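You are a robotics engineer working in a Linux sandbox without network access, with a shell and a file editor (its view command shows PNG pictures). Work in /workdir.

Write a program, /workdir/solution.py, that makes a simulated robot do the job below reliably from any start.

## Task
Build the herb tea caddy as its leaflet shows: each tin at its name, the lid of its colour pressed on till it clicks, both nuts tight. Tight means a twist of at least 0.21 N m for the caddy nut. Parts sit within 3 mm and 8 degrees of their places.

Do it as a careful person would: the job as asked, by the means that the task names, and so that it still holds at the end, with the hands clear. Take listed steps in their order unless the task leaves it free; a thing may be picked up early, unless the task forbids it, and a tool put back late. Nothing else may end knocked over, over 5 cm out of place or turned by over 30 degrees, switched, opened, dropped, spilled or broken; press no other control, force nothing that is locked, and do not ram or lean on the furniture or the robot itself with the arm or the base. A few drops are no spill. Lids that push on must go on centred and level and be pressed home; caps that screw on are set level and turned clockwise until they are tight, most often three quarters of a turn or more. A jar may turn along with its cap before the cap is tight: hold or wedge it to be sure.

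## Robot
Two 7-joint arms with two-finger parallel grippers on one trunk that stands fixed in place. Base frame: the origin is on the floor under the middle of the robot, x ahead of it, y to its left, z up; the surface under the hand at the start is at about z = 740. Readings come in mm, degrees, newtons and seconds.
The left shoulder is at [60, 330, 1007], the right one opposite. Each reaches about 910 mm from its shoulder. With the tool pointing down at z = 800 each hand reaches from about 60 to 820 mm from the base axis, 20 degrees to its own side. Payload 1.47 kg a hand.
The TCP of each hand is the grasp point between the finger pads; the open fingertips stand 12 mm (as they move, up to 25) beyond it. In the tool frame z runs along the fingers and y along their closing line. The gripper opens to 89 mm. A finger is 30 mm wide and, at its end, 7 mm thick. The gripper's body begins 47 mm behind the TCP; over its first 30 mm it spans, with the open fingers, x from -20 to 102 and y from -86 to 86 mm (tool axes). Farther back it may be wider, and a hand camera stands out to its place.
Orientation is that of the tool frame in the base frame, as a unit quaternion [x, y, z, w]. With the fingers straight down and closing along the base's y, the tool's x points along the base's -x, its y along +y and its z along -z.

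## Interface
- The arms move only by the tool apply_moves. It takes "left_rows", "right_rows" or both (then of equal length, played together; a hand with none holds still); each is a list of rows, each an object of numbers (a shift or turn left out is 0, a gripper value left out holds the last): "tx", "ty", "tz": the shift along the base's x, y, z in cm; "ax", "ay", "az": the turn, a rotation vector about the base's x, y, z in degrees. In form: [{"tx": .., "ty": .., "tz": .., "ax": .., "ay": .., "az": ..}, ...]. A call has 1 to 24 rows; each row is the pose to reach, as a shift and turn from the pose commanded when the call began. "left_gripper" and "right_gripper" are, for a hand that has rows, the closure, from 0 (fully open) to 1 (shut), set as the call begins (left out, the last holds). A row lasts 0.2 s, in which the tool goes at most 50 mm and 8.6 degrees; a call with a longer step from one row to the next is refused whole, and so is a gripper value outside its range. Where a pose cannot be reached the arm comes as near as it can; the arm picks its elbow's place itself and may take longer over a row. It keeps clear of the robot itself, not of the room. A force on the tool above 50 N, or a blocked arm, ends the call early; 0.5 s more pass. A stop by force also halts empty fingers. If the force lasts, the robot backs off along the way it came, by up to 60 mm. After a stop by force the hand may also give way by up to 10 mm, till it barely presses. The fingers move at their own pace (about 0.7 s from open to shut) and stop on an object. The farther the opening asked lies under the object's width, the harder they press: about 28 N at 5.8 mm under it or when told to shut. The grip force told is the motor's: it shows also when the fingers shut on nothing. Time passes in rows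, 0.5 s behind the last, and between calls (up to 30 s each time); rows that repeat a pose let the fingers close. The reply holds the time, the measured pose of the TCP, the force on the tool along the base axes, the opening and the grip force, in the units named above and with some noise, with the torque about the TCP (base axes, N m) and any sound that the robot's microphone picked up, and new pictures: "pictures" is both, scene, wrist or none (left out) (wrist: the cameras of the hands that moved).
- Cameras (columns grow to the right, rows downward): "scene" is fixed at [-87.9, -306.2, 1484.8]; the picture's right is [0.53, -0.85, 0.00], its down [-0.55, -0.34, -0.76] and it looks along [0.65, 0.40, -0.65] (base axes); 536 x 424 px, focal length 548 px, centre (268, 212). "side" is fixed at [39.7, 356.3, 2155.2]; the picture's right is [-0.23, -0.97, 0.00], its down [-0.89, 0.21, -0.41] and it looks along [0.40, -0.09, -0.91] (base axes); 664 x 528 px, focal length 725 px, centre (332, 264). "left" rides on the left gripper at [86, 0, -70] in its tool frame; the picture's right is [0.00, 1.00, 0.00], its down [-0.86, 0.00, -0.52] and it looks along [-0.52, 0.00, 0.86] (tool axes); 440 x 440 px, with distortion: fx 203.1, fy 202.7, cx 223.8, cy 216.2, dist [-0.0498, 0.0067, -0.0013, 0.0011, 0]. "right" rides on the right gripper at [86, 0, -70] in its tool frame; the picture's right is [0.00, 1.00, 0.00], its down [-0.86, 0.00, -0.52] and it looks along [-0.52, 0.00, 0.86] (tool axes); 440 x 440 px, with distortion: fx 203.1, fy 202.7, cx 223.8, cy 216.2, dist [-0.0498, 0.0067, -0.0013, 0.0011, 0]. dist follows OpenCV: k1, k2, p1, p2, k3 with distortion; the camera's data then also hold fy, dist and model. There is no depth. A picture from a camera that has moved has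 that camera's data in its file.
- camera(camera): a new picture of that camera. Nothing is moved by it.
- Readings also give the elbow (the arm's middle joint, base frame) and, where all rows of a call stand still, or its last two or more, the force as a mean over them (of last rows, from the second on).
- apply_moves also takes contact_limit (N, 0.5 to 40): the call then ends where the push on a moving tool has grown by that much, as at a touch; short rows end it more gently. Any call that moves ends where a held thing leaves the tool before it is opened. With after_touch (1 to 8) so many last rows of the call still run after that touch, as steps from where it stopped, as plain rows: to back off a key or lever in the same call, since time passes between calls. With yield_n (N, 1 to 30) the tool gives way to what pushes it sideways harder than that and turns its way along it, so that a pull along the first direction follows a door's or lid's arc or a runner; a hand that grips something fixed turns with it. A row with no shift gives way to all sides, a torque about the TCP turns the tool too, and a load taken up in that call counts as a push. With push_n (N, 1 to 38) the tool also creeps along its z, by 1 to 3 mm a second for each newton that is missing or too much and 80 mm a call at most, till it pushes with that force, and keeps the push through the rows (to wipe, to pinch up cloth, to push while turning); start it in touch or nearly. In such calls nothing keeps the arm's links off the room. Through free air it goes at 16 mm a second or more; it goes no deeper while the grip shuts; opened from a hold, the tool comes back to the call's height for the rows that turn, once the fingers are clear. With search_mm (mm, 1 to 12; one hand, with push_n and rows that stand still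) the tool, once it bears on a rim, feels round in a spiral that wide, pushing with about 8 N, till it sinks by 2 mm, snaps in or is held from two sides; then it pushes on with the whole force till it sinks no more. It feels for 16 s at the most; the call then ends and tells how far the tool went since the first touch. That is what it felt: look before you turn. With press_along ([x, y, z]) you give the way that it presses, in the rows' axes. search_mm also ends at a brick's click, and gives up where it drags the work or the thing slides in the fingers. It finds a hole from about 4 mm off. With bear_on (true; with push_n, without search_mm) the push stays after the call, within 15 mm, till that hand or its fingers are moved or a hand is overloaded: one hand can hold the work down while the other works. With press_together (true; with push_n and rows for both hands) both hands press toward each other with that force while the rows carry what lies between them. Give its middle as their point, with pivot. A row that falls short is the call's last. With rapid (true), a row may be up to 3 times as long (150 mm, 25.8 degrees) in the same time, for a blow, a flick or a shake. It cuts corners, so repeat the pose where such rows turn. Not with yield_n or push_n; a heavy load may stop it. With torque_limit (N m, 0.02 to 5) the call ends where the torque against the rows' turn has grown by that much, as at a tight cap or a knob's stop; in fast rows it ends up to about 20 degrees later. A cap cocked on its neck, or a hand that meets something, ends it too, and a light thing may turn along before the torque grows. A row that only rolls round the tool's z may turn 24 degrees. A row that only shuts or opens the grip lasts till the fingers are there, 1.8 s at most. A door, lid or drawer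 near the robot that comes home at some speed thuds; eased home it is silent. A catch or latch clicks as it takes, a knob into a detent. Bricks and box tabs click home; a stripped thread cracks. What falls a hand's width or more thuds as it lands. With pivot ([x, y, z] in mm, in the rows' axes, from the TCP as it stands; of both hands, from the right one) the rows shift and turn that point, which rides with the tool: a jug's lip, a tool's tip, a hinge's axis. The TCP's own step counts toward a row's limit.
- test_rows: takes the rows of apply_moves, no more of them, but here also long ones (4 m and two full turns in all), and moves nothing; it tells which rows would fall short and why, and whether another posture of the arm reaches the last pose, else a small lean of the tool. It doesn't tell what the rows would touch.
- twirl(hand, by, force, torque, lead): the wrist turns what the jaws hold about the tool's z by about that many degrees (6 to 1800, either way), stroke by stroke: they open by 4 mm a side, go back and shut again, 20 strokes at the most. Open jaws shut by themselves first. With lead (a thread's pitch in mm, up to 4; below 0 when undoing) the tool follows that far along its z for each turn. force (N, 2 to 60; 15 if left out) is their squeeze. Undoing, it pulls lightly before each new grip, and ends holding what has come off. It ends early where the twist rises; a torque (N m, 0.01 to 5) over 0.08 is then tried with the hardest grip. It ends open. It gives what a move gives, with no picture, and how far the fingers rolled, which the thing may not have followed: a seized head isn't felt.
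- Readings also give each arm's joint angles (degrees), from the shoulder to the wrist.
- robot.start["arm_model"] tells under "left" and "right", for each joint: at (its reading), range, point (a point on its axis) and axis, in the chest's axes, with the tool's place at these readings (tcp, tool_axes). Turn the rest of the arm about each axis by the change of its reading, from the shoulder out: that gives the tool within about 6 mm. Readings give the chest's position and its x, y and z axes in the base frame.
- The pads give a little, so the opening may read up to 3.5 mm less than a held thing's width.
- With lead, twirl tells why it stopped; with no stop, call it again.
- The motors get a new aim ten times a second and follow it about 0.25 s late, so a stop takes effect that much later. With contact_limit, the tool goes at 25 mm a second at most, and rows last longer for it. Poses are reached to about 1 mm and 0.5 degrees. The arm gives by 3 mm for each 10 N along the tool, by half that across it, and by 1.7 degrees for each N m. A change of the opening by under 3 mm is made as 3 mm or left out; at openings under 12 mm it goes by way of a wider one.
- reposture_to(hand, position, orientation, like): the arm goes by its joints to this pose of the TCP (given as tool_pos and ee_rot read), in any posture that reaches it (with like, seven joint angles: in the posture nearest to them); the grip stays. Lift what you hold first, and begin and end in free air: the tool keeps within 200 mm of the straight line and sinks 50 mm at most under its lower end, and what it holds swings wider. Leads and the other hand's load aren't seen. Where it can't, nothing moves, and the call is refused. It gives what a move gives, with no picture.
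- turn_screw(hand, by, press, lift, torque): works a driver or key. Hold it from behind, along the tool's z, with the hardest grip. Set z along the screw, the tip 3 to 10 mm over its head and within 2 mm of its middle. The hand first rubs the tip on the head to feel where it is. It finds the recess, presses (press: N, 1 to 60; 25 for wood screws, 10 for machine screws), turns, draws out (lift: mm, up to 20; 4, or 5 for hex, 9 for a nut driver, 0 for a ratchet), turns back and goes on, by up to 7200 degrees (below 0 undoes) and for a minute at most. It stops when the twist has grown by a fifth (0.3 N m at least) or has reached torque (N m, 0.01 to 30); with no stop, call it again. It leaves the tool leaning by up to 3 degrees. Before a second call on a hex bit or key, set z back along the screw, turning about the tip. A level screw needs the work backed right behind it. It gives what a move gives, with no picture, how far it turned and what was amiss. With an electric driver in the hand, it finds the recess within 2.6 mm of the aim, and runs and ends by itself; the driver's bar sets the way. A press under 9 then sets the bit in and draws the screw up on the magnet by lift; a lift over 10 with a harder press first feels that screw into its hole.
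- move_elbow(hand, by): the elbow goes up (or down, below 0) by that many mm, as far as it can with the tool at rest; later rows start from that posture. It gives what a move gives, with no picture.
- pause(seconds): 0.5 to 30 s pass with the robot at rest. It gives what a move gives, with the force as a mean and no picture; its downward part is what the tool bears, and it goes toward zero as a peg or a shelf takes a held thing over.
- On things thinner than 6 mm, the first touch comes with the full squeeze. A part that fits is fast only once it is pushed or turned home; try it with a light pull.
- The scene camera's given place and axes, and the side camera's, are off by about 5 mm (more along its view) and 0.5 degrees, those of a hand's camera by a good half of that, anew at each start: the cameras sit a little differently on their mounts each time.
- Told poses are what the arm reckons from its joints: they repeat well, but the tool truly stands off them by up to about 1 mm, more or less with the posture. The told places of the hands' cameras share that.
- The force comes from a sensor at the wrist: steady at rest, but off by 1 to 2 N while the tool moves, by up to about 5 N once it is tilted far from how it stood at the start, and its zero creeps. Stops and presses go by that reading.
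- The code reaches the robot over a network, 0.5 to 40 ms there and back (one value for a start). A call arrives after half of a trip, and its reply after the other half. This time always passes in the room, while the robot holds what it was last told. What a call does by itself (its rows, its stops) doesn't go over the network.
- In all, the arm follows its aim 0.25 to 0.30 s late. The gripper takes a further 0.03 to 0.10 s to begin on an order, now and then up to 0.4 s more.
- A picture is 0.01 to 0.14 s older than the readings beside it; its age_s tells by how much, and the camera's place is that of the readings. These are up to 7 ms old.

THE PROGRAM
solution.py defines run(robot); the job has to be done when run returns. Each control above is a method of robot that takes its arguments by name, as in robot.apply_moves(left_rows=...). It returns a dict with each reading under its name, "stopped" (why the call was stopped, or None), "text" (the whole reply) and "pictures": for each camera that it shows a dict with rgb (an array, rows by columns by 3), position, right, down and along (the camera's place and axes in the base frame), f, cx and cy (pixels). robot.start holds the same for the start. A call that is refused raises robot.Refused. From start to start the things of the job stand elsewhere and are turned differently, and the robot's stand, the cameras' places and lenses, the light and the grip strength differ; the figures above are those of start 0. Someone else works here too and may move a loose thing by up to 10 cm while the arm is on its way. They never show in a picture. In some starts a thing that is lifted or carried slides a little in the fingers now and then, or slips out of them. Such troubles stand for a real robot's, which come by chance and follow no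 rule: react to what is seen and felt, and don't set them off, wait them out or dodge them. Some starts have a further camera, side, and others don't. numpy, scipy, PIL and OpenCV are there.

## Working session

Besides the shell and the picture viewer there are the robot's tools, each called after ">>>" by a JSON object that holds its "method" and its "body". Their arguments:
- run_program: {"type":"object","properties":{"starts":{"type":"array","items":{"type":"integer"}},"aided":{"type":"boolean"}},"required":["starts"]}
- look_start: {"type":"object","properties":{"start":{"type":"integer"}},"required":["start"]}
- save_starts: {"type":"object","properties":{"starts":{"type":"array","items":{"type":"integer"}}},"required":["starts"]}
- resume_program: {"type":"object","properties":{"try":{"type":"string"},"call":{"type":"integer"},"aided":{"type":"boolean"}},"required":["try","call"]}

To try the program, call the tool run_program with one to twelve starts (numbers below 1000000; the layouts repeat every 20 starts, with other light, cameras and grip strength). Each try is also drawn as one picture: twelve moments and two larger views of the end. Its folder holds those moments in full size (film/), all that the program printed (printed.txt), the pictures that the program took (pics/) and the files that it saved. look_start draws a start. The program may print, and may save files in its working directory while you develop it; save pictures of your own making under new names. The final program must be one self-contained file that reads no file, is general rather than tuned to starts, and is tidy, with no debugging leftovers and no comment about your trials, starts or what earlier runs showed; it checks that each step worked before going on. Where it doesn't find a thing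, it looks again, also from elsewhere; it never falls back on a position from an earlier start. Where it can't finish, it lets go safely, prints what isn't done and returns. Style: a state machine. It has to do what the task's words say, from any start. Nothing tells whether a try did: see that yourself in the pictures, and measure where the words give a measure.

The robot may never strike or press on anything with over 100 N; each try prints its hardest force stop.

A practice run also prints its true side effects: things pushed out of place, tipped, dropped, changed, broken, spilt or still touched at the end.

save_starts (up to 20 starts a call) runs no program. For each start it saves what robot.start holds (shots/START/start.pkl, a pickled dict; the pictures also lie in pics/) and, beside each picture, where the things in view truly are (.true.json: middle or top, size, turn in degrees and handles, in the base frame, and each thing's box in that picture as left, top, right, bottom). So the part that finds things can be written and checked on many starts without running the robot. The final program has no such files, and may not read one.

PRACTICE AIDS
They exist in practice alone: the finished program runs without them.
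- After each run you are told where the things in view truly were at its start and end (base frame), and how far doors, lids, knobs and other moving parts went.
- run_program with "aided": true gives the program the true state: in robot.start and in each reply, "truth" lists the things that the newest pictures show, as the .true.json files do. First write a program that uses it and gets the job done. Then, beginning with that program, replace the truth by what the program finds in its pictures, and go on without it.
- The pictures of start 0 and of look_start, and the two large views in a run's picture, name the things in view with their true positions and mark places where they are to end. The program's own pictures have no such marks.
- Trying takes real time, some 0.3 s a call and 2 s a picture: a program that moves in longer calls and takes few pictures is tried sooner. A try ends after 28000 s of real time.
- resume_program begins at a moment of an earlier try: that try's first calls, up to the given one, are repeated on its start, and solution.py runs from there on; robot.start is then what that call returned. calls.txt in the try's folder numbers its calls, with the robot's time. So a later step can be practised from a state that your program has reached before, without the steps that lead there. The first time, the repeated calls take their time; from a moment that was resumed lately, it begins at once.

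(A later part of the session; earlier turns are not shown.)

View /workdir/runs/035_start111/film.png

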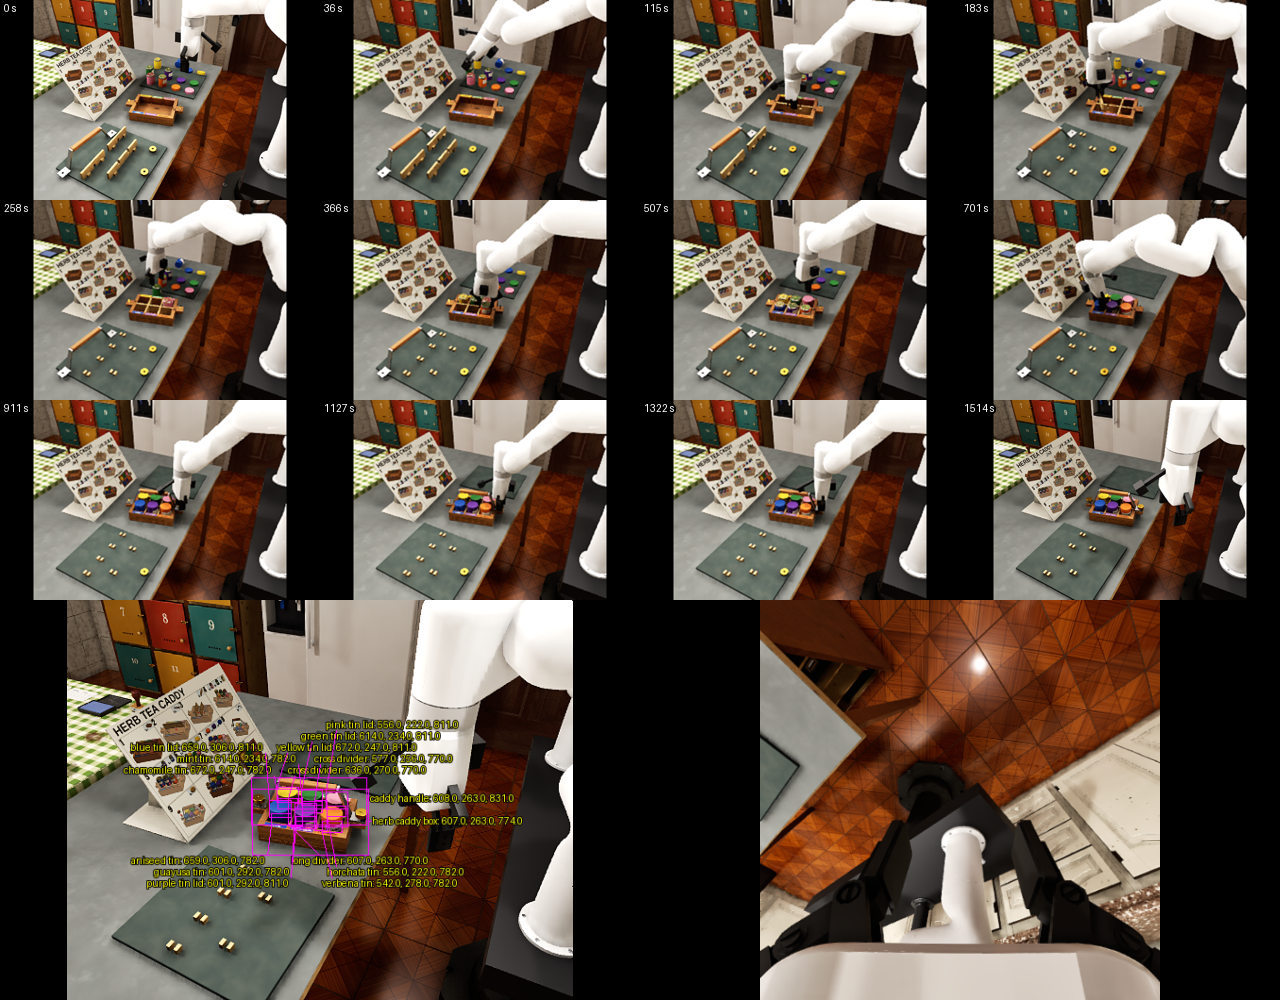

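```bash
cd /workdir && W=170 ./lg 035_start111 'TIGHTEN: first nut' 260 | grep -v "gr0.61" | tail -n +28 | head -110
```

```text
#546 l n5 {'torque_limit': 0.3, gr1.0} -> [489.1 233.6 824.8|-14.1/0.3] F[-1.0, 0.1, 2.0] T0.03 g27.5/28 
#548 l n5 {'torque_limit': 0.3, gr1.0} -> [488.4 233.8 824.5|-14.3/0.1] F[-0.9, 0.1, 2.2] T0.03 g27.2/28 
#550 l n5 {'torque_limit': 0.3, gr1.0} -> [488.4 233.8 825.0|-14.4/0.0] F[-1.2, -0.1, 2.5] T0.03 g28.0/27 
#552 l n5 {'torque_limit': 0.3, gr1.0} -> [488.0 233.9 824.7|-14.5/0.1] F[-1.1, 0.6, 2.5] T0.03 g27.2/28 
#554 l n5 {'torque_limit': 0.3, gr1.0} -> [488.5 233.9 824.4|-14.3/0.1] F[2.3, 1.1, 1.8] T0.03 g28.0/28 
#556 l n5 {'torque_limit': 0.3, gr1.0} -> [488.1 233.9 824.4|-13.9/0.2] F[-0.9, 1.7, 0.0] T0.01 g27.2/28 
#558 l n5 {'torque_limit': 0.3, gr1.0} -> [488.2 233.9 825.1|-14.4/0.2] F[-0.5, -0.4, 2.3] T0.03 g28.0/28 
#560 l n5 {'torque_limit': 0.3, gr1.0} -> [487.8 234.3 825.0|-13.9/0.2] F[-2.2, 2.1, 2.6] T0.03 g26.8/28 
#562 l n5 {'torque_limit': 0.3, gr1.0} -> [488.0 234.4 824.6|-14.4/0.2] F[-1.0, -0.3, 2.0] T0.03 g28.0/28 
#564 l n5 {'torque_limit': 0.3, gr1.0} -> [488.1 234.3 824.6|-14.0/0.1] F[-0.4, 0.2, 2.1] T0.03 g26.8/28 
#566 l n5 {'torque_limit': 0.3, gr1.0} -> [488.0 234.3 824.2|-14.3/0.0] F[-0.7, -0.2, 2.4] T0.01 g28.0/28 
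#568 l n5 {'torque_limit': 0.3, gr1.0} -> [488.4 234.1 824.4|-14.3/0.1] F[-1.1, -0.2, 2.2] T0.03 g26.8/28 
#570 l n5 {'torque_limit': 0.3, gr1.0} -> [488.5 234.2 825.0|-14.1/0.2] F[-1.2, -0.5, 2.3] T0.03 g28.0/28 
#572 l n5 {'torque_limit': 0.3, gr1.0} -> [488.3 234.1 824.3|9.3/0.1] F[-0.5, -0.6, -0.2] T-0.20 g26.8/28 row 5 the torque grew by the amount asked; the commanded pose is
#574 l n0 {'hand': 'left', 'by': 20, 'force': 40, 'torque': 0.3} -> [488.5 234.3 825.3|6.7/0.1] F[-0.1, -0.5, -0.4] T0.00 g42.0/0 fingers rolled: 20.0|strokes: 1
#576 l n5 {'torque_limit': 0.3, gr1.0} -> [488.6 234.5 823.9|37.7/0.1] F[-0.2, 1.0, -0.7] T-0.07 g27.2/28 row 4 the torque grew by the amount asked; the commanded pose is
#578 l n0 {'hand': 'left', 'by': 20, 'force': 40, 'torque': 0.3} -> [488.7 234.4 824.8|6.5/0.1] F[0.3, -1.0, -0.2] T0.00 g42.0/0 fingers rolled: 20.0|strokes: 1
#580 l n5 {'torque_limit': 0.3, gr1.0} -> [487.9 234.3 824.1|-13.6/0.2] F[-1.3, 0.8, 0.0] T0.13 g28.0/28 
#582 l n5 {'torque_limit': 0.3, gr1.0} -> [487.5 233.8 824.6|38.9/0.3] F[0.1, -0.9, -0.8] T0.00 g27.2/28 row 4 the torque grew by the amount asked; the commanded pose is 
#584 l n0 {'hand': 'left', 'by': 20, 'force': 40, 'torque': 0.3} -> [488.2 234.4 824.4|6.7/0.2] F[0.3, -0.6, -0.6] T0.01 g42.0/0 fingers rolled: 20.0|strokes: 1
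#586 l n5 {'torque_limit': 0.3, gr1.0} -> [487.2 234.5 824.4|-13.4/0.3] F[-0.7, -0.2, -0.5] T0.16 g28.0/28 
#588 l n0 {'hand': 'left', 'by': 20, 'force': 40, 'torque': 0.3} -> [487.5 234.3 825.4|6.8/0.1] F[0.4, -0.7, -0.8] T0.00 g42.0/0 fingers rolled: 20.0|strokes: 1
#590 l n5 {'torque_limit': 0.3, gr1.0} -> [488.0 234.3 823.8|39.2/0.3] F[-0.4, -0.9, -0.5] T0.05 g27.2/28 row 4 the torque grew by the amount asked; the commanded pose is
#592 l n0 {'hand': 'left', 'by': 20, 'force': 40, 'torque': 0.3} -> [488.0 234.1 825.2|6.5/0.2] F[0.6, -0.5, -0.8] T0.00 g42.0/0 fingers rolled: 20.0|strokes: 1
#594 l n5 {'torque_limit': 0.3, gr1.0} -> [488.3 234.3 823.9|-13.6/0.3] F[0.3, -0.8, -0.2] T0.22 g28.0/28 
#596 l n0 {'hand': 'left', 'by': 20, 'force': 40, 'torque': 0.3} -> [488.2 234.6 825.0|6.5/0.3] F[0.1, -0.6, -0.7] T0.01 g42.0/0 fingers rolled: 20.0|strokes: 1
#598 l n5 {'torque_limit': 0.3, gr1.0} -> [487.5 234.4 824.1|39.6/0.1] F[-0.2, -1.5, -0.4] T0.06 g26.8/28 row 4 the torque grew by the amount asked; the commanded pose is
#600 l n0 {'hand': 'left', 'by': 20, 'force': 40, 'torque': 0.3} -> [487.7 234.6 825.4|6.5/0.1] F[0.3, -0.7, -0.5] T0.00 g42.0/0 fingers rolled: 20.0|strokes: 1
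#602 l n5 {'torque_limit': 0.3, gr1.0} -> [487.4 234.3 824.0|38.9/0.1] F[0.3, -0.9, -0.6] T-0.01 g26.8/28 row 4 the torque grew by the amount asked; the commanded pose is
#604 l n0 {'hand': 'left', 'by': 20, 'force': 40, 'torque': 0.3} -> [488.1 234.7 825.3|7.0/0.2] F[0.1, -0.4, -1.0] T0.00 g42.0/0 fingers rolled: 20.0|strokes: 1
#606 l n5 {'torque_limit': 0.3, gr1.0} -> [487.7 234.6 823.7|-13.8/0.2] F[0.3, 0.9, -0.9] T0.22 g28.0/28 
#608 l n0 {'hand': 'left', 'by': 20, 'force': 40, 'torque': 0.3} -> [487.6 234.7 824.3|6.7/0.1] F[0.0, -0.7, -0.5] T0.00 g42.0/0 fingers rolled: 20.0|strokes: 1
#610 l n5 {'torque_limit': 0.3, gr1.0} -> [488.1 234.9 824.5|38.6/0.2] F[0.5, 0.0, -0.6] T0.09 g26.8/27 row 4 the torque grew by the amount asked; the commanded pose is n
#612 l n0 {'hand': 'left', 'by': 20, 'force': 40, 'torque': 0.3} -> [487.1 234.3 824.2|6.5/0.1] F[0.1, -0.3, -0.5] T0.00 g42.0/0 fingers rolled: 20.0|strokes: 1
#614 l n5 {'torque_limit': 0.3, gr1.0} -> [488.2 234.9 824.8|37.3/0.3] F[0.0, 0.5, -0.8] T-0.02 g27.2/28 row 4 the torque grew by the amount asked; the commanded pose is 
#616 l n0 {'hand': 'left', 'by': 20, 'force': 40, 'torque': 0.3} -> [487.3 234.8 824.9|6.9/0.3] F[0.1, -0.5, -1.0] T0.00 g42.0/0 fingers rolled: 20.0|strokes: 1
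#618 l n5 {'torque_limit': 0.3, gr1.0} -> [487.5 234.7 824.0|-13.8/0.3] F[0.4, 1.6, -0.3] T0.21 g28.0/28 
#620 l n0 {'hand': 'left', 'by': 20, 'force': 40, 'torque': 0.3} -> [487.9 234.6 824.2|6.3/0.4] F[0.2, -0.2, -0.8] T0.01 g42.0/0 fingers rolled: 20.0|strokes: 1
#622 l n5 {'torque_limit': 0.3, gr1.0} -> [488.3 234.7 824.3|-13.6/0.1] F[0.0, 1.3, 1.8] T0.17 g28.0/28 
#624 l n0 {'hand': 'left', 'by': 20, 'force': 40, 'torque': 0.3} -> [487.4 234.9 825.1|6.4/0.2] F[-0.2, -0.4, -1.0] T0.00 g42.0/0 fingers rolled: 20.0|strokes: 1
#626 l n5 {'torque_limit': 0.3, gr1.0} -> [487.1 234.2 824.7|39.0/0.3] F[0.2, -0.4, -0.9] T0.02 g26.8/28 row 4 the torque grew by the amount asked; the commanded pose is 
#628 l n0 {'hand': 'left', 'by': 20, 'force': 40, 'torque': 0.3} -> [488.0 235.0 824.7|6.3/0.4] F[0.0, -0.8, -1.1] T0.00 g42.0/0 fingers rolled: 20.0|strokes: 1
#630 l n5 {'torque_limit': 0.3, gr1.0} -> [488.1 235.0 824.0|-13.6/0.3] F[-1.0, 2.0, -0.3] T0.25 g28.0/28 
#632 l n0 {'hand': 'left', 'by': 20, 'force': 40, 'torque': 0.3} -> [487.2 234.8 825.3|6.7/0.3] F[0.3, -0.7, -0.7] T0.00 g42.0/0 fingers rolled: 20.0|strokes: 1
#634 l n5 {'torque_limit': 0.3, gr1.0} -> [487.3 234.8 824.2|38.5/0.1] F[-0.6, -0.5, -0.7] T0.19 g26.8/28 row 4 the torque grew by the amount asked; the commanded pose is
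#636 l n0 {'hand': 'left', 'by': 20, 'force': 40, 'torque': 0.3} -> [487.3 234.9 824.7|6.5/0.1] F[0.0, -0.8, -1.0] T0.00 g42.0/0 fingers rolled: 20.0|strokes: 1
#638 l n5 {'torque_limit': 0.3, gr1.0} -> [488.9 234.9 823.9|-13.7/0.2] F[-0.6, 0.4, -0.4] T0.20 g28.0/28 
#640 l n0 {'hand': 'left', 'by': 20, 'force': 40, 'torque': 0.3} -> [488.5 235.3 825.2|6.3/0.2] F[0.0, -0.8, -0.6] T0.00 g42.0/0 fingers rolled: 20.0|strokes: 1
#642 l n5 {'torque_limit': 0.3, gr1.0} -> [488.0 235.0 823.8|-13.6/0.3] F[-0.4, 2.4, 1.5] T0.26 g28.0/28 
#644 l n0 {'hand': 'left', 'by': 20, 'force': 40, 'torque': 0.3} -> [487.1 235.1 824.6|6.8/0.3] F[-0.1, -1.1, -0.7] T0.00 g42.0/0 fingers rolled: 20.0|strokes: 1
#646 l n5 {'torque_limit': 0.3, gr1.0} -> [487.9 235.3 824.1|37.3/0.4] F[-1.9, 0.9, 0.6] T-0.06 g26.8/27 row 4 the torque grew by the amount asked; the commanded pose is 
#648 l n0 {'hand': 'left', 'by': 20, 'force': 40, 'torque': 0.3} -> [486.9 235.4 825.3|6.5/0.1] F[0.1, -0.7, -0.7] T0.00 g42.0/0 fingers rolled: 20.0|strokes: 1
#650 l n5 {'torque_limit': 0.3, gr1.0} -> [487.3 235.1 824.1|37.5/0.3] F[1.1, -0.5, -0.7] T0.07 g26.8/28 row 4 the torque grew by the amount asked; the commanded pose is 
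#652 l n0 {'hand': 'left', 'by': 20, 'force': 40, 'torque': 0.3} -> [488.0 235.4 825.0|6.4/0.2] F[0.4, -0.8, -0.7] T0.00 g42.0/0 fingers rolled: 20.0|strokes: 1
!!TROUBLE it does not get tight
first nut: it does not get tight
RECOVER: first nut  (t 1190)
#653 l n2  -> [487.6 234.6 863.6|6.4/0.2] F[0.1, -0.9, -1.0] T0.00 g42.0/0 
CHOOSE: first nut  (t 1191)
REGAIN: first nut  (t 1191)
refit box v112(1) ok e0.90 c0.69 d[-1.4  0.9  0. ] r[-0.   0.  -0.7] -> [607.3 261.7 789.3|-167.6/0.1]
true box d[-0.7 -0.3  0.3] yaw-0.6
#656 l n2  -> [486.8 235.0 854.7|12.4/0.1] F[0.3, -0.7, -1.0] T0.01 g34.5/0 
#657 l n8 {cl4} -> [486.7 235.3 824.7|12.4/0.2] F[0.4, -0.7, -0.9] T0.01 g34.0/0 
TIGHTEN: first nut  (t 1196)
#659 l n5 {'torque_limit': 0.3, gr1.0} -> [487.3 235.5 824.7|36.4/0.3] F[0.0, -1.5, -1.1] T-0.01 g26.8/28 row 4 the torque grew by the amount asked; the commanded pose is
#661 l n0 {'hand': 'left', 'by': 20, 'force': 40, 'torque': 0.3} -> [487.2 235.6 824.7|6.0/0.3] F[0.1, -0.7, -0.7] T0.01 g42.0/0 fingers rolled: 20.0|strokes: 1
#663 l n5 {'torque_limit': 0.3, gr1.0} -> [487.6 235.8 824.5|36.8/0.1] F[0.1, -0.8, -0.9] T0.11 g26.8/28 row 4 the torque grew by the amount asked; the commanded pose is 
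#665 l n0 {'hand': 'left', 'by': 20, 'force': 40, 'torque': 0.3} -> [487.0 235.6 824.5|5.8/0.1] F[0.1, -0.7, -0.4] T0.01 g42.0/0 fingers rolled: 20.0|strokes: 1
#667 l n5 {'torque_limit': 0.3, gr1.0} -> [487.2 235.6 824.9|36.8/0.3] F[-0.6, 0.4, -0.6] T-0.07 g26.8/28 row 4 the torque grew by the amount asked; the commanded pose is
#669 l n0 {'hand': 'left', 'by': 20, 'force': 40, 'torque': 0.3} -> [487.3 235.8 824.8|5.0/0.3] F[0.2, -0.4, -0.6] T0.01 g42.0/0 fingers rolled: 20.0|strokes: 2
#671 l n5 {'torque_limit': 0.3, gr1.0} -> [486.8 235.4 824.8|37.0/0.2] F[-0.1, -0.7, -1.0] T0.03 g26.8/28 row 4 the torque grew by the amount asked; the commanded pose is
#673 l n0 {'hand': 'left', 'by': 20, 'force': 40, 'torque': 0.3} -> [487.5 236.0 824.5|5.6/0.2] F[0.3, -0.5, -0.9] T0.00 g42.0/0 fingers rolled: 20.0|strokes: 1
#675 l n5 {'torque_limit': 0.3, gr1.0} -> [486.7 235.8 824.2|36.6/0.2] F[-0.3, 0.4, -0.9] T-0.05 g26.8/28 row 4 the torque grew by the amount asked; the commanded pose is
#677 l n0 {'hand': 'left', 'by': 20, 'force': 40, 'torque': 0.3} -> [486.5 236.0 825.1|6.0/0.3] F[0.4, -0.3, -1.0] T0.00 g42.5/0 fingers rolled: 20.0|strokes: 1
#679 l n5 {'torque_limit': 0.3, gr1.0} -> [487.5 235.7 824.3|-14.5/0.4] F[1.5, 1.5, -1.1] T0.20 g28.0/28 
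#681 l n0 {'hand': 'left', 'by': 20, 'force': 40, 'torque': 0.3} -> [486.5 236.1 825.0|5.8/0.1] F[0.5, -0.5, -1.0] T0.00 g42.5/0 fingers rolled: 20.0|strokes: 1
#683 l n5 {'torque_limit': 0.3, gr1.0} -> [486.4 235.9 824.3|36.6/0.2] F[0.9, 0.1, -0.6] T0.04 g26.8/28 row 4 the torque grew by the amount asked; the commanded pose is n
#685 l n0 {'hand': 'left', 'by': 20, 'force': 40, 'torque': 0.3} -> [486.9 236.1 825.2|5.8/0.1] F[0.3, -1.1, -1.1] T0.00 g42.5/0 fingers rolled: 20.0|strokes: 1
#687 l n5 {'torque_limit': 0.3, gr1.0} -> [486.5 236.0 824.4|35.6/0.2] F[0.3, -0.1, -0.8] T0.03 g26.8/28 row 4 the torque grew by the amount asked; the commanded pose is 
#689 l n0 {'hand': 'left', 'by': 20, 'force': 40, 'torque': 0.3} -> [486.8 236.6 826.1|5.8/0.2] F[0.2, -0.4, -0.9] T0.00 g42.5/0 fingers rolled: 20.0|strokes: 1
#691 l n5 {'torque_limit': 0.3, gr1.0} -> [485.3 235.6 824.1|35.4/0.3] F[-0.2, -0.3, -0.8] T0.12 g26.8/28 row 4 the torque grew by the amount asked; the commanded pose is
#693 l n0 {'hand': 'left', 'by': 20, 'force': 40, 'torque': 0.3} -> [487.9 236.8 824.9|5.8/0.0] F[0.0, -0.3, -1.0] T-0.01 g41.2/0 fingers rolled: 20.0|strokes: 1
#695 l n5 {'torque_limit': 0.3, gr1.0} -> [486.0 236.5 824.5|35.3/0.4] F[-0.1, 0.3, -1.1] T0.03 g26.8/28 row 4 the torque grew by the amount asked; the commanded pose is 
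#697 l n0 {'hand': 'left', 'by': 20, 'force': 40, 'torque': 0.3} -> [487.2 236.6 824.9|5.8/0.3] F[0.0, -0.6, -0.7] T-0.01 g42.5/0 fingers rolled: 20.0|strokes: 1
#699 l n5 {'torque_limit': 0.3, gr1.0} -> [485.9 236.3 824.2|34.9/0.2] F[0.3, 0.2, -1.0] T0.01 g26.8/28 row 4 the torque grew by the amount asked; the commanded pose is n
#701 l n0 {'hand': 'left', 'by': 20, 'force': 40, 'torque': 0.3} -> [486.0 236.8 824.8|25.7/0.1] F[0.9, -0.6, -1.2] T-0.01 g42.0/0 fingers rolled: 1.0|strokes: 2|stopped:
RELEASE: first nut  (t 1322)
#703 l n7  -> [485.9 236.9 894.9|25.7/0.1] F[0.5, -0.5, -1.0] T-0.01 g34.0/0 
VERIFY: first nut  (t 1325)
#704 l n2 {gr0.0} -> [485.9 236.9 894.8|25.7/0.1] F[0.6, -0.5, -1.1] T-0.01 g88.8/0 
refit box v113(1) ok e0.83 c0.76 d[-0.5  0.6 -0. ] r[ 0.  -0.  -0.4] -> [606.9 262.3 789.3|-168.0/0.1]
true box d[-0.1 -0.7  0.3] yaw0.0
refit first nut v113(1) ok e0.88 c0.81 d[ 0.4  0.7 -0. ] r[-0. -0.  0.] -> [486.9 237.4 810.3|-168.0/0.1]
CHOOSE: first nut  (t 1326)
LOCATE: second nut  (t 1326)
plan second nut left tool [484.1 585.5 775.7|15.0/0.1] tw164 slack224 pitch0 gap47 spot None 0.0s
#706 l n12 {gr0.47} -> [484.3 585.4 845.6|15.1/0.3] F[0.1, -0.9, -0.7] T0.00 g47.2/0 
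refit second nut v114(15) ok e0.76 c0.55 d[-0.2 -0.1  0.3] r[ 0.1  0.1 -0. ] -> [483.8 585.5 761.6|0.0/0.3]
refit second nut v114(1) ok e0.85 c0.56 d[0.1 0.1 0. ] r[-0.  0.  0.] -> [483.9 585.7 763.0|0.0/0.3]
PICK: second nut  (t 1329)
#708 l n4  -> [484.1 585.3 817.5|15.1/0.3] F[0.4, -0.7, -1.0] T0.00 g47.2/0 
#709 l n11 {cl4} -> [484.6 585.6 777.2|15.1/0.3] F[0.4, -0.6, -0.8] T-0.01 g47.2/0 
refit second nut v115(16) ok e0.72 c0.95 d[-0.1 -0.3 -1. ] r[0.1 0.2 0. ] -> [483.8 585.4 762.1|0.0/0.4]
refit second nut v115(1) ok e0.73 c0.95 d[0.6 0.2 0. ] r[-0.  0.  0.] -> [484.4 585.5 763.1|0.0/0.4]
#711 l n2 {gr1.0} -> [484.5 585.6 777.3|15.1/0.3] F[0.4, -0.6, -0.9] T0.00 g27.5/28 
#712 l n7  -> [484.2 585.5 847.4|15.1/0.3] F[0.7, -0.7, -1.6] T-0.01 g27.5/28 
CARRY: second nut  (t 1337)
AIM: second nut  (t 1337)
#713 l n17  -> [726.3 287.5 856.7|11.8/0.3] F[0.3, -0.6, -1.7] T-0.01 g27.5/28 
```

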